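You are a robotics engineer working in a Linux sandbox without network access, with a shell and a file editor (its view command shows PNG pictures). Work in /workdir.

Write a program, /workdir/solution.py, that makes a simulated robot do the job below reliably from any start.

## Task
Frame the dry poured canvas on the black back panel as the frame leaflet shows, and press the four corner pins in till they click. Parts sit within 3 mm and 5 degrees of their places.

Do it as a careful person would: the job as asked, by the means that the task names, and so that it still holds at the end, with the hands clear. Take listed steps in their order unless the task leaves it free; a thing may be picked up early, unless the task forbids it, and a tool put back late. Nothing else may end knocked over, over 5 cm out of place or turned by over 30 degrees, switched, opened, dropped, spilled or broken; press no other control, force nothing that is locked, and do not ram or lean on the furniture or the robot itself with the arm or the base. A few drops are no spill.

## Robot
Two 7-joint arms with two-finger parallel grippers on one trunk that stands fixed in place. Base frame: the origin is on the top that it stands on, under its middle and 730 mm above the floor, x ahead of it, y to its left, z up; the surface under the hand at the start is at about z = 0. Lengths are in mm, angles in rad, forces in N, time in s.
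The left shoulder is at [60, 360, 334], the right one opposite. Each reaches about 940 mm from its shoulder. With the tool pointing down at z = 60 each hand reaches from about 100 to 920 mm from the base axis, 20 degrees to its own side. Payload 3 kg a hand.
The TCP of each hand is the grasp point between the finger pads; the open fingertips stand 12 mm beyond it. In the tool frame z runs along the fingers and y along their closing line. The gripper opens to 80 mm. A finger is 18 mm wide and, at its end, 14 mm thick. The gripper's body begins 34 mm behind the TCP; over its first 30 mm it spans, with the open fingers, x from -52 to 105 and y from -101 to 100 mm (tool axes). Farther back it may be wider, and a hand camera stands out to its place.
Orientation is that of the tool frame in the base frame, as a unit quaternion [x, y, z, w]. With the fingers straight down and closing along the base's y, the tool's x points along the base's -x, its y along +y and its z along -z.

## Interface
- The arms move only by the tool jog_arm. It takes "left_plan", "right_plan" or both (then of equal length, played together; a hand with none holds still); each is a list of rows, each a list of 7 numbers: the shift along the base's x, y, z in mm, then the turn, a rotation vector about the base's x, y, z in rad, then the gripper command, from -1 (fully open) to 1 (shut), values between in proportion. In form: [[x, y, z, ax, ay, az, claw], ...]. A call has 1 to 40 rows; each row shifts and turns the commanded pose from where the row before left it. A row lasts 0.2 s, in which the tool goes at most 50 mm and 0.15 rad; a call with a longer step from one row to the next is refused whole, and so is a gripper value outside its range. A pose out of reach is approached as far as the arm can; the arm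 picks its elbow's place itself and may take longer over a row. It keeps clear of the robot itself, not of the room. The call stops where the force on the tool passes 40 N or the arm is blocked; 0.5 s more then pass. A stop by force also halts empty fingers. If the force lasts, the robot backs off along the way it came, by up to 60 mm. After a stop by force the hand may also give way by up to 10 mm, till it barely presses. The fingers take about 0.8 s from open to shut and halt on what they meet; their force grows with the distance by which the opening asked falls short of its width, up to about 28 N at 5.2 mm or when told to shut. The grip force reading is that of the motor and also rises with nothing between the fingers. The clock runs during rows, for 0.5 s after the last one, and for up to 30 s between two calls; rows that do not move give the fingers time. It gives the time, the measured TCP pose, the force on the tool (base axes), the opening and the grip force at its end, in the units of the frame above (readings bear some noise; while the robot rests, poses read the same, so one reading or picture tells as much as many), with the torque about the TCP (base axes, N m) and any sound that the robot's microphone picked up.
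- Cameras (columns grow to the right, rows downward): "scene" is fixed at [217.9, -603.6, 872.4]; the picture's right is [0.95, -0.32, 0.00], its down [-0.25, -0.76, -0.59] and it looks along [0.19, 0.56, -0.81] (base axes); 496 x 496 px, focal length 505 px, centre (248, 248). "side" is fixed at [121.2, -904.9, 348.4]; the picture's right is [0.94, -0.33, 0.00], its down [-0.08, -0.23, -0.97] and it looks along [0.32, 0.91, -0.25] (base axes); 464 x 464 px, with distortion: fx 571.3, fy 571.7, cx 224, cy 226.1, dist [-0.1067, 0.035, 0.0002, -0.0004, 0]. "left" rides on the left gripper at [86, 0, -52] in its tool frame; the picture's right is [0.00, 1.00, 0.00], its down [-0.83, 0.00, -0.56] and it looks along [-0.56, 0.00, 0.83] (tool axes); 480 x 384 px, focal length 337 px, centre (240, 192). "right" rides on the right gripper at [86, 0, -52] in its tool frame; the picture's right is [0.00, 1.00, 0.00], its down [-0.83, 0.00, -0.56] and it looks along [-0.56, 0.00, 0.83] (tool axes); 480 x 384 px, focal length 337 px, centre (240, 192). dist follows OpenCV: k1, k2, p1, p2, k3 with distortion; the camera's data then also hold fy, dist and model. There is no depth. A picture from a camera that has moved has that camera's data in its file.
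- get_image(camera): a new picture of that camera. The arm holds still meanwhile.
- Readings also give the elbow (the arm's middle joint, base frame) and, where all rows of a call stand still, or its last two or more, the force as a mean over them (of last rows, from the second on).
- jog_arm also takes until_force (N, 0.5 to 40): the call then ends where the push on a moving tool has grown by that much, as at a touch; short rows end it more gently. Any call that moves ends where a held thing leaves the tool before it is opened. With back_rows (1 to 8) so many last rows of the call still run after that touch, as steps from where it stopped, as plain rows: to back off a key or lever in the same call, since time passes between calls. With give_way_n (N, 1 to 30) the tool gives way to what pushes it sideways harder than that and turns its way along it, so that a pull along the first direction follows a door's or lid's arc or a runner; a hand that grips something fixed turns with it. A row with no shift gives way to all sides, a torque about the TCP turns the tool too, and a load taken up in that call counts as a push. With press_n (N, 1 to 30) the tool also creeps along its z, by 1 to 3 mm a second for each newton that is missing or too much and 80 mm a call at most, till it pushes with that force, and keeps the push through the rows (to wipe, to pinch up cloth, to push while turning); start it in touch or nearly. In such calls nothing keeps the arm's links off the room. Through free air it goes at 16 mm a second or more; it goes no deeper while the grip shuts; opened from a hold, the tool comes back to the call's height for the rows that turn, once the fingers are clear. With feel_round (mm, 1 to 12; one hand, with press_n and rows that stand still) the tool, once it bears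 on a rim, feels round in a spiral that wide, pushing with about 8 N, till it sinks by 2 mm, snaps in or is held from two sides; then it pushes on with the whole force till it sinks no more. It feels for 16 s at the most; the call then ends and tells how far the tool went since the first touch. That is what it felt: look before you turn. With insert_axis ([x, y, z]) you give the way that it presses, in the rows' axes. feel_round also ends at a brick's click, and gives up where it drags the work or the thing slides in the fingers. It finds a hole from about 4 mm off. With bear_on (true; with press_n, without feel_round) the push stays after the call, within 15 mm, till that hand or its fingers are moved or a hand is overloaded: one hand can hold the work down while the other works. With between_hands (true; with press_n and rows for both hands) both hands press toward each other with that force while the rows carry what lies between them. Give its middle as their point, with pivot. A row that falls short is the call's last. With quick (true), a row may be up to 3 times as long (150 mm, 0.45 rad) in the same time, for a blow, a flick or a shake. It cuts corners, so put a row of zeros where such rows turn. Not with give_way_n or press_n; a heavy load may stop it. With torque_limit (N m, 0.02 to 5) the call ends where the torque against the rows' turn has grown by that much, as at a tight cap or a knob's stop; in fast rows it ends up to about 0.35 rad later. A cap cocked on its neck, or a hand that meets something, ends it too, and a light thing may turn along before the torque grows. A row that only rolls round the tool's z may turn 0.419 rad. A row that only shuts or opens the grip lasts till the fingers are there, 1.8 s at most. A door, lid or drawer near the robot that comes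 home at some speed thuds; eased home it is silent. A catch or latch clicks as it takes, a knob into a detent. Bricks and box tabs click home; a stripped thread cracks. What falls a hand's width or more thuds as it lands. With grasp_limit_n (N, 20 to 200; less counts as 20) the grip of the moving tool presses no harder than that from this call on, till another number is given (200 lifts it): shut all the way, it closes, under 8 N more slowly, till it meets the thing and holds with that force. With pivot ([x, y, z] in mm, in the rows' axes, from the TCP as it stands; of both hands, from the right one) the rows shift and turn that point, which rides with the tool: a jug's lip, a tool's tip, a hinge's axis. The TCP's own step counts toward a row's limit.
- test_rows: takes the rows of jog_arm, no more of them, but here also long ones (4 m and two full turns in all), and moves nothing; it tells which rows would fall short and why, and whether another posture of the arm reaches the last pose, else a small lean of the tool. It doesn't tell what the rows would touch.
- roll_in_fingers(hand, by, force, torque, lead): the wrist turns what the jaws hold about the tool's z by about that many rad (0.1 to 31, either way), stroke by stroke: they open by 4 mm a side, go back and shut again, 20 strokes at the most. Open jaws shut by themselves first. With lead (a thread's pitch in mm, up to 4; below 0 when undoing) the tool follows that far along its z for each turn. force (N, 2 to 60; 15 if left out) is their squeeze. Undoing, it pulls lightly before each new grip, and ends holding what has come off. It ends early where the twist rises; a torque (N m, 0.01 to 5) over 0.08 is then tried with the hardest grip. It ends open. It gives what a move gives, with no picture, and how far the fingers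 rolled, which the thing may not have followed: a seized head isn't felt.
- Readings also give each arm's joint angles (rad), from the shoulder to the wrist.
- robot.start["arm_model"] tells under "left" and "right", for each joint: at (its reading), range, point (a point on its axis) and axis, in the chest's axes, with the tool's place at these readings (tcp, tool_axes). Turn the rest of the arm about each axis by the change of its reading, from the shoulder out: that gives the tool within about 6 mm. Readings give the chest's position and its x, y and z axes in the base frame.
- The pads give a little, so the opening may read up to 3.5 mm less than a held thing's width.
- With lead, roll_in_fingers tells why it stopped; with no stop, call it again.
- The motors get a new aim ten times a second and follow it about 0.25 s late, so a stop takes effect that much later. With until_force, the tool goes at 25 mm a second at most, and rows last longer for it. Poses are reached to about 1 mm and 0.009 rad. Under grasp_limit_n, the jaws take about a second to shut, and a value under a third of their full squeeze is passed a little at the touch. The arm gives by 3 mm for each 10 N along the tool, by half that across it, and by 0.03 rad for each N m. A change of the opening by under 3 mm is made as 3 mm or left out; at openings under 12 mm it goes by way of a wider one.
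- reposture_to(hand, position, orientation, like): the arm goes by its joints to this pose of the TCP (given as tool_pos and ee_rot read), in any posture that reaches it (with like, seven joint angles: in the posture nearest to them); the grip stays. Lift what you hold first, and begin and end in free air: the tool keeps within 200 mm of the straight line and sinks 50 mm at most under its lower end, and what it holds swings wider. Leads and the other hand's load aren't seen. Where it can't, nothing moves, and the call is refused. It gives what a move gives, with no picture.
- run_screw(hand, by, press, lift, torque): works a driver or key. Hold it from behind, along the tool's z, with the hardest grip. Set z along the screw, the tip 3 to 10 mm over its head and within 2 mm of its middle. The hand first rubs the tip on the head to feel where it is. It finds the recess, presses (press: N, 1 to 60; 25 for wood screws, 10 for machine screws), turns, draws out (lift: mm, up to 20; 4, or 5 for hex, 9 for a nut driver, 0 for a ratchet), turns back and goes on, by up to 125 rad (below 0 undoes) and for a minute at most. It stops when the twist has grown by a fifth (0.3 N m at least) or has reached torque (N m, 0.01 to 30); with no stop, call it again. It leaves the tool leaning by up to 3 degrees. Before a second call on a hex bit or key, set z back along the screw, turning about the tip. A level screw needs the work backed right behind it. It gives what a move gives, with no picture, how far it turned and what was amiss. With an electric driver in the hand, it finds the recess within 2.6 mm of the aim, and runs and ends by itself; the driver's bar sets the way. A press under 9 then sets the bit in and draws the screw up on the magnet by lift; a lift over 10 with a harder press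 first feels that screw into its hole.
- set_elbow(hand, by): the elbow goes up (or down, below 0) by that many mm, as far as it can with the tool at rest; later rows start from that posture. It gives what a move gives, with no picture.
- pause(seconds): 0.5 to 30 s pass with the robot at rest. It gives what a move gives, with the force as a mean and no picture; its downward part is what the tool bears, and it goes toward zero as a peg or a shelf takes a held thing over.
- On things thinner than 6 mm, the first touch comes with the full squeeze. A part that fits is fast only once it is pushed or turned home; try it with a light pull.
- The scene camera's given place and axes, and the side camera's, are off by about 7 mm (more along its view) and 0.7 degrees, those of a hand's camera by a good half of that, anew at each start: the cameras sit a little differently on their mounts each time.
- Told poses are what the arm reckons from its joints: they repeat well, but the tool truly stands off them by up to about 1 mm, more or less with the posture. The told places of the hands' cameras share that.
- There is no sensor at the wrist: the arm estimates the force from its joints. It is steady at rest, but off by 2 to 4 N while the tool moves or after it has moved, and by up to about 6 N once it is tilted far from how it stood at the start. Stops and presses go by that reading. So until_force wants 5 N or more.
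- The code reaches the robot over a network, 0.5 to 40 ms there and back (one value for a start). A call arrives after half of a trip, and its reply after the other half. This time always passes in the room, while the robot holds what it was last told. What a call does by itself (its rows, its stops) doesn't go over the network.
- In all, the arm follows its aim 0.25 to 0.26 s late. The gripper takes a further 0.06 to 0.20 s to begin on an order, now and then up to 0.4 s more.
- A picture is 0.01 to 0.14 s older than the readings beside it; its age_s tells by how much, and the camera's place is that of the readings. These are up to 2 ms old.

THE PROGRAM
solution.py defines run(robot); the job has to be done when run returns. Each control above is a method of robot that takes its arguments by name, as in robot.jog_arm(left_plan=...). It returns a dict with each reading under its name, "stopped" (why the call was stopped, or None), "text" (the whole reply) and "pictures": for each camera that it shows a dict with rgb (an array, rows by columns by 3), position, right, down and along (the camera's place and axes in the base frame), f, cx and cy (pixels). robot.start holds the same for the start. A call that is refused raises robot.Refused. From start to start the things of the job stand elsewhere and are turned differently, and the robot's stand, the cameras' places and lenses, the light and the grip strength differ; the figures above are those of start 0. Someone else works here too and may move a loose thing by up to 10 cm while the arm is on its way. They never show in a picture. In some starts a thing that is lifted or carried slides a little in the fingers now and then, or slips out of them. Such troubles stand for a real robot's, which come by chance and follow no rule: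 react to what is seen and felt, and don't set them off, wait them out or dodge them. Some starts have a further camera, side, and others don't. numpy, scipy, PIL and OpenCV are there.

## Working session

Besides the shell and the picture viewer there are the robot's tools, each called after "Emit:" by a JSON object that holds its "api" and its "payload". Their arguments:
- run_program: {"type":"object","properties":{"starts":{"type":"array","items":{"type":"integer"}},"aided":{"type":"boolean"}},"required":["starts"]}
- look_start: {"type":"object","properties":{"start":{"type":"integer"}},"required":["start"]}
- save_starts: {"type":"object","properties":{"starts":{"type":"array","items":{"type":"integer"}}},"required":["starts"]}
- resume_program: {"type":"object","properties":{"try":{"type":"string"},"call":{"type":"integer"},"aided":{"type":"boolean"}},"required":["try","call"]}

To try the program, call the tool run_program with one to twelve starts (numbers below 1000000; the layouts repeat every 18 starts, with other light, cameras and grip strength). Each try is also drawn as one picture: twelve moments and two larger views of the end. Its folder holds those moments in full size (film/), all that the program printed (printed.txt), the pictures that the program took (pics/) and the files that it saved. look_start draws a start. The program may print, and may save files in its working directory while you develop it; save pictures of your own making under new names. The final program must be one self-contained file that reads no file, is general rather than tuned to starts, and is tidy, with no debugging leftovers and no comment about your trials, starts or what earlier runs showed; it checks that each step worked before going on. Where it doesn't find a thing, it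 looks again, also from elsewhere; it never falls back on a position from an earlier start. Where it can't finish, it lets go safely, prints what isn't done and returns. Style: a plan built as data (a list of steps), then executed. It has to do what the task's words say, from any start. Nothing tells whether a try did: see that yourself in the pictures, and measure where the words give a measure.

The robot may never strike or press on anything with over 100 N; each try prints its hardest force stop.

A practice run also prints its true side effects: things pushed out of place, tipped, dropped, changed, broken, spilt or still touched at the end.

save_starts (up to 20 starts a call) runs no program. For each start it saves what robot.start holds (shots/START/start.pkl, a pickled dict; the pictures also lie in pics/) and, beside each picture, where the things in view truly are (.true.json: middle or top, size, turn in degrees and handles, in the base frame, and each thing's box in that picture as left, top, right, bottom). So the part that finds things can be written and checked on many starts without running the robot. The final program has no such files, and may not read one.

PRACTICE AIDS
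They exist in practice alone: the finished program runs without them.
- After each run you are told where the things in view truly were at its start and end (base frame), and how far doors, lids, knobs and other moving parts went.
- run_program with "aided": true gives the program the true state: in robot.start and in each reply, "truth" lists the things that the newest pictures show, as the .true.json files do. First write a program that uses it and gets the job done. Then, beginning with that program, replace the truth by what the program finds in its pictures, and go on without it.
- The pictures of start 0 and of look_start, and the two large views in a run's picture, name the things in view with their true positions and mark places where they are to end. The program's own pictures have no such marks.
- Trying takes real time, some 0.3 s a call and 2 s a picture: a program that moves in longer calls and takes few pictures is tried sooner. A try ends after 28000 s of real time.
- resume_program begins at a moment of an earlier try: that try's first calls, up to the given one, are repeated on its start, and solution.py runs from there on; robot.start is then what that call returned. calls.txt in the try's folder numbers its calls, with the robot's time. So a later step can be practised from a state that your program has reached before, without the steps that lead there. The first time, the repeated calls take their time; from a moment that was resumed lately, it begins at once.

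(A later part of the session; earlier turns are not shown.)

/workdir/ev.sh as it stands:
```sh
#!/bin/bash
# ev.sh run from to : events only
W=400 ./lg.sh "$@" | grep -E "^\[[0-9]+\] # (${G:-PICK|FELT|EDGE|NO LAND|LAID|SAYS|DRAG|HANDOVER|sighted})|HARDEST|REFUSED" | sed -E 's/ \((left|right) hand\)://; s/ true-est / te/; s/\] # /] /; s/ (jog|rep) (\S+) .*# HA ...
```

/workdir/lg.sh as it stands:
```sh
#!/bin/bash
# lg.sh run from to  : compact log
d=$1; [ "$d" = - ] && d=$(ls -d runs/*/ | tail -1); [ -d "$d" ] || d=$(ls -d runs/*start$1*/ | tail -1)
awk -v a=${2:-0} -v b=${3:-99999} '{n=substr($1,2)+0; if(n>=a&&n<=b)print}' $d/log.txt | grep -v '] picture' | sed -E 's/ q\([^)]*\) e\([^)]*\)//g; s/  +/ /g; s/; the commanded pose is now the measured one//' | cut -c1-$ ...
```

Emit:
{"api": "run_program", "payload": {"starts": [181,195,185,184,192,191], "aided": true}}

```text
start 181: the program ran to its end; ended at 1286 s after 899 calls; force stops 0; side effects: none; picture: runs/034_start181/film.png
truly, at the start (base frame, mm): canvas spacer middle [293.0, -332.0, 25.0], turned -90.0 degrees; canvas spacer middle [198.0, -288.0, 23.0], turned 34.0 degrees; dry poured canvas middle [413.0, -332.0, 51.0], turned -90.0 degrees; lower frame rail middle [419.0, 104.0, 29.0], turned -15.0 degrees; upper frame rail middle [353.0, 171.0, 29.0], turned 0.0 degrees; lower frame rail middle [421.0, 249.0, 29.0], turned 3.0 degrees; upper frame rail middle [353.0, 287.0, 29.0], turned 0.0 degrees; corner pin middle [195.0, -38.0, 12.0], turned 177.0 degrees; corner pin middle [477.0, -188.0, 17.0], turned 60.0 degrees; corner pin middle [181.0, -426.0, 6.0], turned 65.0 degrees; corner pin middle [369.0, -234.0, 17.0], turned -106.0 degrees; frame leaflet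 middle [645.0, -95.0, 133.0], turned -92.0 degrees; folded purple paint shirt middle [339.0, -557.0, 31.0], turned -89.0 degrees; folded teal paint shirt middle [338.0, -565.0, 10.0], turned -91.0 degrees; framing board middle [353.0, -52.0, 28.0], turned -90.0 degrees; back panel middle [353.0, -52.0, 21.0], turned -90.0 degrees
truly, at the end (base frame, mm): canvas spacer middle [392.0, -53.0, 34.0], turned -90.0 degrees; canvas spacer middle [314.0, -52.0, 35.0], turned -91.0 degrees; dry poured canvas middle [352.0, -53.0, 47.0], turned -90.0 degrees; lower frame rail middle [443.0, -53.0, 38.0], turned 89.0 degrees; upper frame rail middle [354.0, 37.0, 38.0], turned 0.0 degrees; lower frame rail middle [263.0, -52.0, 38.0], turned -91.0 degrees; upper frame rail middle [352.0, -143.0, 38.0], turned -1.0 degrees; corner pin middle [442.0, -144.0, 40.0], turned -44.0 degrees; corner pin middle [264.0, 38.0, 40.0], turned 12.0 degrees; corner pin middle [444.0, 36.0, 40.0], turned -75.0 degrees; corner pin middle [262.0, -142.0, 39.0], turned 87.0 degrees
The canvas is framed.

start 195: the program ran to its end; ended at 920 s after 572 calls; force stops 1, the hardest at 40 N; side effects: ff under1 is still touched; picture: runs/034_start195/film.png
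truly, at the start (base frame, mm): canvas spacer middle [293.0, -332.0, 25.0], turned -90.0 degrees; canvas spacer middle [238.0, -332.0, 25.0], turned -90.0 degrees; dry poured canvas middle [413.0, -332.0, 51.0], turned -90.0 degrees; lower frame rail middle [373.0, 122.0, 29.0], turned -1.0 degrees; upper frame rail middle [353.0, 171.0, 29.0], turned 0.0 degrees; lower frame rail middle [353.0, 229.0, 29.0], turned 0.0 degrees; upper frame rail middle [353.0, 287.0, 29.0], turned 0.0 degrees; corner pin middle [273.0, -438.0, 12.0], turned -88.0 degrees; corner pin middle [223.0, -172.0, 17.0], turned 148.0 degrees; corner pin middle [170.0, -319.0, 5.0], turned -17.0 degrees; corner pin middle [489.0, -87.0, 17.0], turned -26.0 degrees; frame leaflet middle [611.0, -137.0, 133.0], turned -90.0 degrees; framing board middle [353.0, -52.0, 28.0], turned -90.0 degrees; back panel middle [353.0, -52.0, 21.0], turned -90.0 degrees; folded purple paint shirt middle [339.0, -557.0, 31.0], turned -89.0 degrees; folded teal paint shirt middle [338.0, -565.0, 10.0], turned -91.0 degrees
truly, at the end (base frame, mm): canvas spacer middle [391.0, -52.0, 34.0], turned -90.0 degrees; canvas spacer middle [313.0, -52.0, 34.0], turned 90.0 degrees; dry poured canvas middle [352.0, -51.0, 46.0], turned -90.0 degrees; lower frame rail middle [328.0, 122.0, 29.0], turned 1.0 degrees; upper frame rail middle [353.0, 171.0, 29.0], turned 0.0 degrees; lower frame rail middle [236.0, -364.0, 81.0], turned -36.0 degrees; upper frame rail middle [353.0, 287.0, 29.0], turned 0.0 degrees; corner pin middle [273.0, -438.0, 12.0], turned -81.0 degrees; corner pin middle [223.0, -172.0, 17.0], turned 148.0 degrees; corner pin middle [170.0, -319.0, 5.0], turned -17.0 degrees; corner pin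 middle [489.0, -87.0, 17.0], turned -26.0 degrees; folded purple paint shirt middle [339.0, -557.0, 31.0], turned -89.0 degrees; folded teal paint shirt middle [338.0, -565.0, 10.0], turned -91.0 degrees; framing board middle [353.0, -52.0, 28.0], turned -90.0 degrees; back panel middle [353.0, -52.0, 21.0], turned -90.0 degrees; frame leaflet middle [616.0, -135.0, 133.0], turned -91.0 degrees
dev: too many troubles

start 185: the program ran to its end; ended at 1305 s after 930 calls; force stops 0; side effects: none; picture: runs/034_start185/film.png
truly, at the start (base frame, mm): canvas spacer middle [293.0, -332.0, 25.0], turned -90.0 degrees; canvas spacer middle [271.0, -185.0, 25.0], turned 179.0 degrees; dry poured canvas middle [413.0, -332.0, 51.0], turned -90.0 degrees; lower frame rail middle [238.0, 136.0, 29.0], turned 169.0 degrees; upper frame rail middle [258.0, 74.0, 29.0], turned 179.0 degrees; lower frame rail middle [392.0, 226.0, 29.0], turned -3.0 degrees; upper frame rail middle [303.0, 287.0, 29.0], turned -6.0 degrees; corner pin middle [209.0, 20.0, 15.0], turned 154.0 degrees; corner pin middle [232.0, -215.0, 17.0], turned 85.0 degrees; corner pin middle [185.0, -353.0, 5.0], turned 163.0 degrees; corner pin middle [478.0, -17.0, 21.0], turned 41.0 degrees; frame leaflet middle [630.0, -40.0, 133.0], turned -88.0 degrees; folded purple paint shirt middle [339.0, -557.0, 31.0], turned -89.0 degrees; folded teal paint shirt middle [338.0, -565.0, 10.0], turned -91.0 degrees; framing board middle [353.0, -52.0, 28.0], turned -90.0 degrees; back panel middle [353.0, -52.0, 21.0], turned -90.0 degrees
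truly, at the end (base frame, mm): canvas spacer middle [314.0, -52.0, 34.0], turned -90.0 degrees; canvas spacer middle [392.0, -52.0, 34.0], turned -90.0 degrees; dry poured canvas middle [354.0, -51.0, 46.0], turned -90.0 degrees; lower frame rail middle [443.0, -52.0, 38.0], turned -89.0 degrees; upper frame rail middle [352.0, 38.0, 38.0], turned -180.0 degrees; lower frame rail middle [263.0, -52.0, 38.0], turned -89.0 degrees; upper frame rail middle [354.0, -142.0, 38.0], turned -180.0 degrees; corner pin middle [262.0, 37.0, 40.0], turned 178.0 degrees; corner pin middle [264.0, -143.0, 39.0], turned -90.0 degrees; corner pin middle [152.0, -324.0, 6.0], turned -64.0 degrees; corner pin middle [442.0, 39.0, 39.0], turned 47.0 degrees; framing board middle [353.0, -52.0, 28.0], turned -90.0 degrees; back panel middle [353.0, -52.0, 21.0], turned -89.0 degrees; folded purple paint shirt middle [339.0, -557.0, 31.0], turned -89.0 degrees; folded teal paint shirt middle [338.0, -565.0, 10.0], turned -91.0 degrees
dev: too many troubles

start 184: the program ran to its end; ended at 1133 s after 512 calls; force stops 1, the hardest at 40 N; side effects: none; picture: runs/034_start184/film.png
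truly, at the start (base frame, mm): canvas spacer middle [293.0, -332.0, 25.0], turned -90.0 degrees; canvas spacer middle [194.0, -296.0, 21.0], turned -71.0 degrees; dry poured canvas middle [413.0, -332.0, 51.0], turned -90.0 degrees; lower frame rail middle [191.0, -58.0, 26.0], turned 69.0 degrees; upper frame rail middle [311.0, 135.0, 29.0], turned 0.0 degrees; lower frame rail middle [353.0, 229.0, 29.0], turned 0.0 degrees; upper frame rail middle [353.0, 287.0, 29.0], turned 0.0 degrees; corner pin middle [535.0, -84.0, 5.0], turned -164.0 degrees; corner pin middle [358.0, -175.0, 21.0], turned -139.0 degrees; corner pin middle [353.0, 84.0, 17.0], turned 6.0 degrees; corner pin middle [233.0, -180.0, 17.0], turned 160.0 degrees; frame leaflet middle [645.0, -55.0, 133.0], turned -89.0 degrees; folded purple paint shirt middle [339.0, -557.0, 31.0], turned -89.0 degrees; back panel middle [353.0, -52.0, 21.0], turned -90.0 degrees
truly, at the end (base frame, mm): canvas spacer middle [313.0, -52.0, 34.0], turned -90.0 degrees; canvas spacer middle [221.0, 177.0, 48.0], turned -86.0 degrees; dry poured canvas middle [413.0, -332.0, 51.0], turned -90.0 degrees; lower frame rail middle [191.0, -58.0, 26.0], turned 69.0 degrees; upper frame rail middle [311.0, 135.0, 29.0], turned 0.0 degrees; lower frame rail middle [353.0, 229.0, 29.0], turned 0.0 degrees; upper frame rail middle [353.0, 287.0, 29.0], turned 0.0 degrees; corner pin middle [535.0, -84.0, 5.0], turned -164.0 degrees; corner pin middle [359.0, -175.0, 21.0], turned -66.0 degrees; corner pin middle [353.0, 84.0, 17.0], turned 6.0 degrees; corner pin middle [233.0, -180.0, 17.0], turned 160.0 degrees; framing board middle [353.0, -52.0, 28.0], turned -90.0 degrees; frame leaflet middle [645.0, -55.0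, 133.0], turned -89.0 degrees; back panel middle [352.0, -52.0, 21.0], turned -90.0 degrees; folded purple paint shirt middle [339.0, -557.0, 31.0], turned -89.0 degrees
dev: too many troubles

start 192: the program ran to its end; ended at 857 s after 549 calls; force stops 0; side effects: none; picture: runs/034_start192/film.png
truly, at the start (base frame, mm): canvas spacer middle [525.0, -186.0, 10.0], turned 87.0 degrees; canvas spacer middle [192.0, -160.0, 21.0], turned 73.0 degrees; dry poured canvas middle [413.0, -182.0, 51.0], turned -90.0 degrees; lower frame rail middle [298.0, 254.0, 29.0], turned 17.0 degrees; upper frame rail middle [353.0, 321.0, 29.0], turned 0.0 degrees; lower frame rail middle [353.0, 379.0, 29.0], turned 0.0 degrees; upper frame rail middle [290.0, 448.0, 29.0], turned -169.0 degrees; corner pin middle [276.0, -279.0, 17.0], turned -104.0 degrees; corner pin middle [396.0, -28.0, 17.0], turned -67.0 degrees; corner pin middle [343.0, -33.0, 17.0], turned -90.0 degrees; corner pin middle [511.0, 37.0, 12.0], turned 28.0 degrees; frame leaflet middle [650.0, 74.0, 133.0], turned -91.0 degrees; yellow paint shirt middle [369.0, 621.0, 36.0], its own corners (two of the hem, then the upper outer ends) [[373.0, 542.0, 5.0], [365.0, 614.0, 5.0], [467.0, 670.0, 5.0], [292.0, 566.0, 5.0]], the middle of its top edge [392.0, 705.0, 9.0], 20% lying open; laundry tray middle [378.0, 618.0, 25.0], turned 0.0 degrees; framing board middle [353.0, 98.0, 28.0], turned -90.0 degrees; back panel middle [353.0, 98.0, 21.0], turned -90.0 degrees
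truly, at the end (base frame, mm): canvas spacer middle [391.0, 98.0, 34.0], turned -90.0 degrees; canvas spacer middle [313.0, 98.0, 34.0], turned 90.0 degrees; dry poured canvas middle [352.0, 98.0, 46.0], turned -90.0 degrees; lower frame rail middle [298.0, 254.0, 29.0], turned 17.0 degrees; upper frame rail middle [353.0, 321.0, 29.0], turned 0.0 degrees; lower frame rail middle [353.0, 379.0, 29.0], turned 0.0 degrees; upper frame rail middle [290.0, 448.0, 29.0], turned -169.0 degrees; corner pin middle [276.0, -279.0, 17.0], turned -104.0 degrees; corner pin middle [396.0, -28.0, 17.0], turned -67.0 degrees; corner pin middle [343.0, -33.0, 17.0], turned -90.0 degrees; corner pin middle [511.0, 37.0, 12.0], turned 28.0 degrees; framing board middle [353.0, 98.0, 28.0], turned -90.0 degrees; back panel middle [352.0, 99.0, 21.0], turned -90.0 degrees; frame leaflet middle [650.0, 74.0, 133.0], turned -91.0 degrees; folded purple paint shirt middle [339.0, -407.0, 31.0], turned -89.0 degrees; folded teal paint shirt middle [338.0, -415.0, 10.0], turned -91.0 degrees
dev: too many troubles

start 191: the program ran to its end; ended at 1306 s after 924 calls; force stops 0; side effects: none; picture: runs/034_start191/film.png
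truly, at the start (base frame, mm): canvas spacer middle [243.0, -282.0, 25.0], turned -90.0 degrees; canvas spacer middle [188.0, -282.0, 25.0], turned -90.0 degrees; dry poured canvas middle [363.0, -282.0, 51.0], turned -90.0 degrees; lower frame rail middle [303.0, 163.0, 29.0], turned 0.0 degrees; upper frame rail middle [303.0, 221.0, 29.0], turned 0.0 degrees; lower frame rail middle [303.0, 279.0, 29.0], turned 0.0 degrees; upper frame rail middle [303.0, 337.0, 29.0], turned 0.0 degrees; corner pin middle [446.0, 10.0, 16.0], turned 30.0 degrees; corner pin middle [140.0, -242.0, 5.0], turned 173.0 degrees; corner pin middle [231.0, -120.0, 17.0], turned 47.0 degrees; corner pin middle [378.0, -160.0, 40.0], turned -90.0 degrees; frame leaflet middle [592.0, -27.0, 133.0], turned -90.0 degrees; folded purple paint shirt middle [289.0, -507.0, 31.0], turned -89.0 degrees; folded teal paint shirt middle [288.0, -515.0, 10.0], turned -91.0 degrees; back panel middle [303.0, -2.0, 21.0], turned -90.0 degrees; framing board middle [303.0, -2.0, 28.0], turned -90.0 degrees
truly, at the end (base frame, mm): canvas spacer middle [342.0, -1.0, 34.0], turned -90.0 degrees; canvas spacer middle [265.0, -2.0, 34.0], turned 91.0 degrees; dry poured canvas middle [304.0, -1.0, 46.0], turned -88.0 degrees; lower frame rail middle [394.0, 0.0, 38.0], turned 91.0 degrees; upper frame rail middle [302.0, 88.0, 38.0], turned 1.0 degrees; lower frame rail middle [213.0, -3.0, 38.0], turned 91.0 degrees; upper frame rail middle [305.0, -91.0, 38.0], turned -179.0 degrees; corner pin middle [447.0, 10.0, 15.0], turned 39.0 degrees; corner pin middle [132.0, -176.0, 5.0], turned 164.0 degrees; corner pin middle [416.0, 174.0, 18.0], turned 154.0 degrees; corner pin middle [395.0,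 -105.0, 39.0], turned 50.0 degrees; back panel middle [304.0, -2.0, 21.0], turned -89.0 degrees; framing board middle [303.0, -2.0, 28.0], turned -90.0 degrees; frame leaflet middle [592.0, -27.0, 133.0], turned -90.0 degrees; yellow paint shirt middle [319.0, 521.0, 36.0], its own corners (two of the hem, then the upper outer ends) [[323.0, 442.0, 5.0], [315.0, 514.0, 5.0], [417.0, 570.0, 5.0], [242.0, 466.0, 5.0]], the middle of its top edge [342.0, 605.0, 9.0], 20% lying open; laundry tray middle [328.0, 518.0, 25.0], turned 0.0 degrees
dev: too many troubles
```

```bash
cd /workdir; G='PICK|NO LAND|LAID|SAYS|DRAG|HANDOVER|END|last_look canvas|inspect canvas'; export G; for r in 181 195 184; do echo == $r; W=170 ./ev.sh $r; done
```

```text
== 181
[73] PICK spacer [ -60.2 -279.2 24.3] L1.1(o0/p0 k0 d0.1)
[120] PICK spacer [-155.1 -235.1 22.7] L2.4(o37/p0 k0 d0.2)
[137] NO LANDING
[175] inspect canvas 0.77 [-0.5 0.4 -1. -0.7 -0.4 0.1] te[ 0.4 -0.5 1.2] tilt 0 at [ 59.1 -279.5 49.8] misfit 286.1
[188] last_look canvas 0.61 [-0. -0.2 -0. -0. -0. -0.2] te[ 0.4 -0.3 1.2] tilt 0
[211] inspect canvas 0.84 [ 0.1 0.3 0.9 -0.3 -0.3 0.6] te[ 0.1 -0.1 -0.4] tilt 0 at [ 0.1 0.3 46.4] misfit 2.2
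[224] DRAG sweep [-173.8 -373.2 5.2]
[238] PICK lower rail [ 66.3 155.9 28.6] R2.5(o40/p-40 k0 d4.0)
[270] LAID [ 30. -350.2 29.4]
[278] SAYS Trying again: a pin is not where it was.
[297] DRAG sweep [-162.8 -348.5 6.1]
[310] PICK lower rail [ 30.5 -350. 28.8] R1.3(o58/p-40 k0 d4.0)
[339] LAID [ 30.3 174.6 29.9]
[348] DRAG swept True [-162. -220.8 5.7]
[362] PICK lower rail [ 29.3 175.1 29. ] L1.2(o-27/p-15 k0 d0.4)
[403] PICK lower rail [ 69.6 301.6 28.8] L1.8(o-63/p-10 k0 d0.3)
[445] PICK upper rail [ 1.3 223.3 29. ] L1.1(o-27/p-15 k0 d0.3)
[521] PICK upper rail [ 1.4 339.4 28.4] L1.7(o38/p-10 k0 d0.6)
[570] PICK pin [-159.2 13.8 12. ] R2.4(l39 k0 d0.2)
[584] reposture_to seat/pass_to/swing REFUSED it found no way there; nothing moved [ 447. -150. 127.] [ 0.2 0.3 0. 2.4 1. 1.1 -2.6]
[618] PICK pin [-161.7 -220.5 5. ] L6.6(l0E k0 d4.0)
[641] LAID [ 30.6 200.5 17.3]
[649] PICK pin [ 31.6 199.1 17.4] L1.2(l39 k0 d0.2)
[690] PICK pin [ 16. -181.1 17. ] L6.3(l0E k0 d4.0)
[695] SAYS Trying again: a pin has been moved.
[726] PICK pin [ 123.6 -136.5 17. ] R6.9(l0 k20 d4.0)
[750] LAID [ 89.9 174.8 16.9]
[762] SAYS Trying again: a pin is not where it was.
[775] PICK pin [ 85.3 180.7 17.4] L1.1(l39 k0 d0.2)
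[786] reposture_to seat/pass_to/swing REFUSED it found no way there; nothing moved [271. 42. 151.] [ 0.7 0.1 0. 2.6 0.9 1.1 -2.6]
[816] PICK pin [ 16.6 -181.2 17.7] L7.3(l0E k0 d4.0)
[846] LAID [120.2 174.8 17.2]
[860] PICK pin [117.8 172.8 17.6] R2.5(l52 k0 d0.7)
[897] SAYS The canvas is framed.
[897] END cpu 279 real 1466
== 195
[72] PICK spacer [ -61.1 -280. 24.2] L1.1(o0/p0 k0 d0.1)
[113] PICK spacer [-115.8 -279.5 24.2] L5.3(o59/p-30 k0 d0.3)
[159] inspect canvas 0.78 [-0.3 0. -0.5 0.1 -0.2 0.1] te[-0.6 -0.2 1. ] tilt 0 at [ 59.1 -279.6 50. ] misfit 286.1
[172] last_look canvas 0.72 [-0.1 -0.5 0. -0. -0. -0.2] te[-0.4 0.3 1. ] tilt 0
[195] inspect canvas 0.86 [ 0. 0.1 0.6 -0. -0.2 0. ] te[-0.5 0.3 -0.1] tilt 0 at [ 0. 0.1 46.1] misfit 0.9
[209] DRAG sweep [-183.4 -266.5 5.3]
[224] PICK lower rail [ 20.8 173.7 28.6] L1.8(o38/p-25 k0 d4.0)
[243] SAYS Trying again: the left arm stopped short (out of reach).
[246] SAYS Trying again: the left arm stopped short (out of reach).
[259] LAID [-29.9 174.5 34.9]
[272] DRAG sweep [-183.7 -266.6 5.1]
[287] PICK lower rail [ 1.4 280.7 28.9] L2.0(o39/p-30 k0 d4.0)
[307] SAYS Trying again: the left arm stopped short (out of reach).
[321] LAID [-29.7 274.1 32.2]
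[334] DRAG sweep [-183.5 -266.4 5.2]
[349] SAYS Trying again: a lower rail is not where it was.
[363] DRAG sweep [-183.7 -266.5 5.2]
[378] PICK lower rail [ 0.8 273.7 28.6] L3.3(o38/p-25 k0 d4.0)
[397] SAYS Trying again: the left arm stopped short (out of reach).
[412] LAID [-30.5 275. 28.6]
[425] DRAG sweep [-183.6 -266.5 5. ]
[440] PICK lower rail [-22.8 275.1 28.9] L3.5(o39/p-30 k0 d4.0)
[456] SAYS Trying again: the left arm stopped short (stopped the force on the tool passed its limit at 40 N (the readings are from after the stop)).
[468] LAID [-29.9 274.9 29.8]
[480] DRAG sweep [-183.6 -266.5 5.2]
[495] PICK lower rail [-19.7 175.5 28.8] L7.8(o38/p-25 k0 d4.0)
[513] SAYS Trying again: the left arm stopped short (out of reach).
[527] LAID [-29.5 174.2 32.7]
[540] DRAG sweep [-183.6 -266.4 5.3]
[555] PICK lower rail [-20.6 275.3 28.8] L8.0(o39/p-30 k0 d4.0)
[572] SAYS Trying again: the left arm stopped short (out of reach).
[572] END cpu 308 real 1150
== 184
[72] PICK spacer [ -59.8 -279.8 24.1] L1.1(o0/p0 k0 d0.1)
[115] DRAG spacer [-159. -244. 20.5] [array([ 0., 20.]), array([-6., 19.]), array([ 6., -19.])]
[129] SAYS Trying again: the left arm stopped short (stopped in row 7 the force on the tool passed its limit at 40 N (the readings are from after the stop)).
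[144] SAYS Trying again: a spacer is not where it was.
[154] reposture_to inspect/close_views/two_views/pass_to/swing REFUSED it found no way there; nothing moved [ 224. -273. 123.] [ 1.3 0.6 0. 1.8 0.4 0.8 -1.8]
[159] PICK spacer [-191.6 -244.4 9.8] L16.1(o65/p-25 k10 d8.0)
[190] HANDOVER True
[200] LAID [-179.8 226. 13.1]
[211] PICK spacer [-180.2 224.6 12.2] R2.6(o-3/p-15 k0 d0.0)
[225] SAYS Trying again: the right arm stopped short (stopped the held thing left the tool).
[268] SAYS Trying again: a spacer is not where it was.
[313] SAYS Trying again: a spacer is not where it was.
[434] SAYS Trying again: a spacer is not where it was.
[471] SAYS Trying again: a spacer is not where it was.
[511] SAYS Trying again: a spacer is not where it was.
[511] END cpu 630 real 1422
```

```bash
cd /workdir && wc -l src/*.py exp/*.py && cat mk.sh ev.sh lq.sh && cat src/a_geometry.py src/c_model.py
```

```text
   116 src/a_geometry.py
   348 src/b_vision.py
   136 src/c_model.py
   182 src/d_find.py
   226 src/e_arm.py
   146 src/f_room.py
   144 src/g_shop.py
   201 src/h_grips.py
   515 src/i_skills.py
   179 src/k_job.py
    21 exp/e1.py
    25 exp/e10.py
    21 exp/e2.py
    20 exp/e3.py
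    12 exp/e4.py
    10 exp/e5.py
     9 exp/e6.py
    42 exp/e7.py
    25 exp/e8.py
     5 exp/e9.py
   163 exp/head.py
    38 exp/rec.py
    19 exp/s1.py
     9 exp/s2.py
    10 exp/s3.py
    59 exp/t1.py
    83 exp/t2.py
  2764 total
#!/bin/bash
# mk.sh [exp file] [run dir, call]  -> solution.py ; with run dir and call, embeds the state kept there
cat src/[a-y]_*.py exp/rec.py > solution.py
if [ -n "$2" ]; then python3 - "$2" "$3" >> solution.py <<'P'
import pickle,sys,glob,base64,zlib,os
d=sys.argv[1]; d=d if os.path.isdir(d) else sorted(glob.glob(f'runs/{d}_*'))[-1]
s=pickle.load(open(d+'/states.pkl','rb'))[int(sys.argv[2])]
print('import base64,zlib\nRESUME=pickle.loads(zlib.decompress(base64.b64decode(%r)))'%base64.b64encode(zlib.compress(pickle.dumps(s))))
P
fi
[ -n "$LAST" ] && echo "LAST=$LAST" >> solution.py
cat "${1:-exp/t2.py}" >> solution.py
#!/bin/bash
# ev.sh run from to : events only
W=400 ./lg.sh "$@" | grep -E "^\[[0-9]+\] # (${G:-PICK|FELT|EDGE|NO LAND|LAID|SAYS|DRAG|HANDOVER|sighted})|HARDEST|REFUSED" | sed -E 's/ \((left|right) hand\)://; s/ true-est / te/; s/\] # /] /; s/ (jog|rep) (\S+) .*# HARDEST/ \2 HARDEST/' | cut -c1-${W:-150}
#!/bin/bash
# lq.sh start from to : log with joints
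d=$1; [ -d "$d" ] || d=$(ls -d runs/*start$1*/ | tail -1)
awk -v a=${2:-0} -v b=${3:-99999} '{n=substr($1,2)+0; if(n>=a&&n<=b)print}' $d/log.txt | grep -vE '\] picture|every row is in reach|STATE' | sed -E 's/ e\([^)]*\)//; s/ t=[0-9]+//; s/  +/ /g; s/inspect\/close_views\/two_views/insp/; s/; the commanded.*//; s/the force on the tool changed.*/TOUCH/; s/ \((left|right) hand\)//; s/true-est /te/' | cut -c1-${W:-170}
import collections
import contextlib
import itertools
import math

import cv2
import numpy as np
from scipy.linalg import block_diag
from scipy.spatial.transform import Rotation

# ---------------------------------------------------------------------------------------------
# Geometry. Poses are 4 x 4 matrices, lengths are in mm and named angles in degrees.
# ---------------------------------------------------------------------------------------------

UP = np.array([0.0, 0.0, 1.0])


def unit(v):
    return v / np.maximum(np.linalg.norm(v, axis=-1, keepdims=True), 1e-9)


def ramp(x, low, high):
    """0 at low and 1 at high."""
    return np.clip((x - low) / (high - low), 0, 1)


def wrapped(degrees):
    return (degrees + 180) % 360 - 180


def pose(rotation=np.eye(3), place=(0, 0, 0)):
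    T = np.eye(4)
    T[:3, :3], T[:3, 3] = rotation, place
    return T


def shift(x=0.0, y=0.0, z=0.0):
    return pose(place=(x, y, z))


def turn(axis, degrees):
    c, s = math.cos(math.radians(degrees)), math.sin(math.radians(degrees))
    i, j = {"x": (1, 2), "y": (2, 0), "z": (0, 1)}[axis]
    T = np.eye(4)
    T[i, i], T[i, j], T[j, i], T[j, j] = c, -s, s, c
    return T


def twist(v):
    """The pose of a shift v[:3] and a rotation vector v[3:]."""
    return pose(cv2.Rodrigues(np.array(v[3:], float))[0], v[:3])


def untwist(T):
    return np.r_[T[:3, 3], Rotation.from_matrix(T[:3, :3]).as_rotvec()]


def inverse(T):
    return pose(T[:3, :3].T, -T[:3, :3].T @ T[:3, 3])


def apply(T, points):
    return np.asarray(points, float) @ T[:3, :3].T + T[:3, 3]


def step_between(A, B):
    """The shift and the rotation vector, in base axes, that lead from pose A to pose B."""
    return np.r_[B[:3, 3] - A[:3, 3], Rotation.from_matrix(B[:3, :3] @ A[:3, :3].T).as_rotvec()]


def stepped(A, step):
    return pose(twist(step)[:3, :3] @ A[:3, :3], A[:3, 3] + step[:3])


def heading(v):
    return math.degrees(math.atan2(v[1], v[0]))


def angle_between(a, b):
    return math.degrees(math.acos(np.clip(unit(a) @ unit(b), -1, 1)))


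def box(x, y, z, T=np.eye(4)):
    """A box, given by its ranges in the frame T, as (pose of its middle, half sizes)."""
    ranges = np.array([x, y, z], float)
    return T @ shift(*ranges.mean(1)), abs(ranges[:, 1] - ranges[:, 0]) / 2


def beam(start, end, half):
    """A box of square section round the line between two points."""
    along = unit(end - start)
    across = unit(np.cross(along, UP) + 1e-6)
    return (pose(np.c_[across, np.cross(along, across), along], (start + end) / 2),
            half + math.dist(start, end) / 2 * UP)


def placed(T, boxes):
    return [(T @ B, half) for B, half in boxes]


def inside(points, boxes, margin=0.0):
    return np.any([(abs(apply(inverse(B), points)) < half + margin).all(-1) for B, half in boxes], 0)


def hidden(eye, points, boxes, margin=0.0):
    """Which points lie behind or in one of the boxes, as seen from the eye."""
    if not len(boxes) or not len(points):
        return np.zeros(len(points), bool)
    B = np.array([b for b, _ in boxes])
    half = np.array([h for _, h in boxes])[:, None] + margin
    start = (eye - B[:, None, :3, 3]) @ B[:, :3, :3]
    ray = (points - eye) @ B[:, :3, :3]
    ray[abs(ray) < 1e-9] = 1e-9
    a, b = (-half - start) / ray, (half - start) / ray
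    enter, leave = np.minimum(a, b).max(2), np.maximum(a, b).min(2)
    return ((enter < leave) & (enter < 1) & (leave > 0)).any(0)


# ---------------------------------------------------------------------------------------------
# The kit, the bench and the gripper. A part's frame lies in its middle. The bench's frame lies
# on the table under the middle of the back panel, with the pin holder towards -y.
# ---------------------------------------------------------------------------------------------

BOARD_TOP, PANEL_TOP, CANVAS_TOP, FRAME_TOP = 12.0, 21.0, 54.0, 55.0
PEG_HEIGHT = 9.0
BOTH = (-1, 1)


def make_spacer():
    spacer = Shape("spacer", [box((-74, 74), (-10, 10), (-12.5, 3.5)),
                              box((-49, 49), (-10, 10), (3.5, 12.5))], white)
    half = [(74, -12.5), (74, 3.5), (49, 3.5), (49, 9.5), (46, 12.5)]
    return spacer.add_prism(half + [(-x, z) for x, z in half[::-1]], 9.7)


def make_rail(name, side):
    """A rail whose tongues are its lower half (side -1) or its upper half (side 1)."""
    rail = Shape(name, [box((-100, 100), (-10, 10), (0, 17 * side)),
                        box((-79.5, 79.5), (-10, 10), (0, -17 * side))], brown)
    half = [(79.5, -17 * side), (79.5, 0), (100, 0), (100, 17 * side)][::side]
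    rail.rings = [(np.array([90.0 * s, 0, max(0, 17 * side)]), 3.6, 1) for s in BOTH]
    return rail.add_prism(half + [(-x, z) for x, z in half[::-1]], 10)


TIP, HEAD = -24.5 * UP, 20 * UP


def make_pin():
    pin = Shape("pin", [box((-7.5, 7.5), (-7.5, 7.5), (15.5, 24.5)), box((-3, 3), (-3, 3), (-24.5, 15.5))],
                brass, long_axis=2, rounding=2.3)
    pin.lathes = [(np.zeros(3), [(0, -24.5), (1.5, -24.5), (3, -21.5), (3, 15.5), (7.4, 15.5), (7.4, 23.3),
                                 (6.2, 24.5), (0, 24.5)])]
    pin.core = np.array([(0, 0, z) for z in range(-20, 15, 3)]
                        + [(x, y, 20) for x, y in lattice((3.5, 3.5), 3.5)], float)
    pin.skin = np.concatenate([r * circle(12)[0] + z * UP for r, z in
                               [(7.5, 24), (7.5, 15.5), (1.5, -24.5), *((3, z) for z in range(-21, 15, 4))]])
    return pin


def make_canvas():
    """The canvas, whose rounded edges make it look a little smaller than it is."""
    canvas = Shape("canvas", [box((-75, 75), (-75, 75), (-8.5, 8.5))], painted, rounding=3.2)
    return canvas.add_blocks([box((-74.7, 74.7), (-74.7, 74.7), (-8, 5.7))])


PEGS = [(a * x, b * y) for x, y in ((40, 30), (90, 40), (40, 90)) for a in BOTH for b in BOTH]
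CORNERS = [(90 * a, 90 * b) for a in BOTH for b in BOTH]


def make_slab():
    slab = [box((-100, 100), (-100, 100), (BOARD_TOP, PANEL_TOP))]
    return Shape("back panel", slab).add_blocks(slab)


def make_panel():
    panel = make_slab()
    peg = [(0, 0), (3.8, 0), (3.8, 6), (2.7, 9), (0, 9)]
    panel.lathes = [(np.array([x, y, PANEL_TOP]), peg) for x, y in PEGS]
    panel.rings = [(np.array([x, y, PANEL_TOP]), 3.5, 1) for x, y in CORNERS]
    return panel


LEAN = turn("y", -60)


def make_leaflet():
    """The leaning sheet with its three darkest drawings, in a frame at the middle of its foot."""
    leaflet = Shape("leaflet", [box((6, 308), (-210, 210), (-6, -0.5), LEAN),
                                box((152, 200), (-210, 210), (0, 265))], black, long_axis=1)
    drawings = [[(28, -196.5), (117.5, -196.5), (117.5, -106.5), (28, -106.5)],
                [(189.5, 195), (225, 161.5), (204, 105), (168, 138)],
                [(76.5, -7), (110, -41), (91, -96), (81, -96), (46, -62.5), (67, -7)]]
    drawings = [apply(LEAN, np.c_[corners, np.zeros(len(corners))]) for corners in drawings]
    for corners in drawings:
        for start, end in zip(corners, np.roll(corners, -1, 0)):
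            leaflet.add_edge(start, end - start, LEAN[:3, 2], LEAN[:3, 2], 5)
    leaflet.core = np.concatenate([c + share * (c.mean(0) - c) for c in drawings for share in (0.15, 0.6)])
    return leaflet


SPACER, PIN, CANVAS, LEAFLET = make_spacer(), make_pin(), make_canvas(), make_leaflet()
SLAB, PANEL = make_slab(), make_panel()
RAILS = LOWER_RAIL, UPPER_RAIL = make_rail("lower rail", -1), make_rail("upper rail", 1)

HOLDER = box((-87.5, 87.5), (-168, -147.6), (BOARD_TOP, 55))
BOARD = Shape("board", [box((-145, 145), (-380, 380), (0, BOARD_TOP)), HOLDER])
BOARD.add_blocks(BOARD.boxes, 8)
STOPS = [box((-40, 40), (100.2, 110.4), (BOARD_TOP, 19), turn("z", a)) for a in (0, 90, 180, 270)]
RESTS = [box((-14, 134), (y - 5, y + 5), (BOARD_TOP, 42)) for y in (-245, -314)]
FIXTURES = BOARD.boxes + PANEL.boxes + STOPS + RESTS
PEG_BOXES = [box((x - 4, x + 4), (y - 4, y + 4), (PANEL_TOP, 30)) for x, y in PEGS]
SOCKETS = [shift(x, -158, 39.5) for x in (-75, -25, 25, 75)] + [shift(x, y, 48) for x, y in CORNERS]
LAUNDRY = [box((-129, 101), (-610, -420), (0, 43)), box((-132, 182), (398, 642), (0, 51)),
           box((-95, 145), (430, 625), (0, 70)), box((-95, 145), (490, 625), (0, 120))]
WALLS = [box((-500, 600), (645, 900), (0, 2000)), box((392, 700), (-1000, 900), (0, 2000))]
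BEYOND_BOARD = [box((0, 308), (-500, 500), (-6, 0), shift(150) @ LEAN), box((300, 450), (-500, 500), (0, 265))]

# The robot's own stand: the mast in the base frame, and an arm's column from under its shoulder.
MAST = [box((-22, 22), (-22, 22), (0, 900)), box((-110, 76), (-32, 28), (0, 110)), box((-50, 50), (-50, 50), (0, 45))]
COLUMN = [box((-63, 63), (-26, 26), (0, 400), turn("z", a)) for a in range(0, 180, 45)]
COLUMN += [box((-150, 0), (-95, 95), (0, 20)), box((-150, 0), (-68, 68), (0, 130))]

# Where the leaflet puts each kind of part, in the bench's frame.
SEATS = {
    SPACER: [shift(40 * s, 0, 33.5) @ turn("z", 90) for s in BOTH],
    CANVAS: [shift(0, 0, 45.5)],
    LOWER_RAIL: [turn("z", a) @ shift(0, -90, 38) for a in (90, 270)],
    UPPER_RAIL: [turn("z", a) @ shift(0, -90, 38) for a in (0, 180)],
    PIN: [shift(x, y, 39.5) for x, y in CORNERS],
}

DOWN = turn("y", 180)
FINGERTIP, FULL_OPENING = 12.0, 80.0
CAMERA_PLACE, CAMERA_LEAN = np.array([86.0, 0, -52]), 34.2
HAND_BOXES = [box((-23, 23), (-104, 104), (-60, -31)), box((-34, 34), (-104, 104), (-110, -60)),
              box((-56, -31), (-20, 20), (-86, -42)),
              box((-17, 17), (-17, 17), (-15, 15), shift(89.7, 0, -65.8) @ turn("y", 52)),
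              box((25, 85), (-10, 10), (-98, -68)), box((-47, 47), (-47, 47), (-275, -108)),
              box((0, 75), (0, 75), (-150, -105))]


def finger_boxes(inside, outside):
    """The room that the fingers pass through between two openings."""
    return [b for s in BOTH for b in (
        box((-9, 9), (s * inside / 2, s * (outside / 2 + 14)), (-6, FINGERTIP)),
        box((-10.5, 10.5), (s * (inside / 2 + 3), s * (outside / 2 + 20)), (-14, -6)),
        box((-10.5, 10.5), (s * (inside / 2 + 6), s * (outside / 2 + 26)), (-34, -14)))]


def finger_blinds(T, opening):
    """What the fingers hide from their hand's camera."""
    return [box((-12, 12), (s * (opening / 2 - 1), s * (opening / 2 + 28)), (-40, 14), T) for s in BOTH]
```

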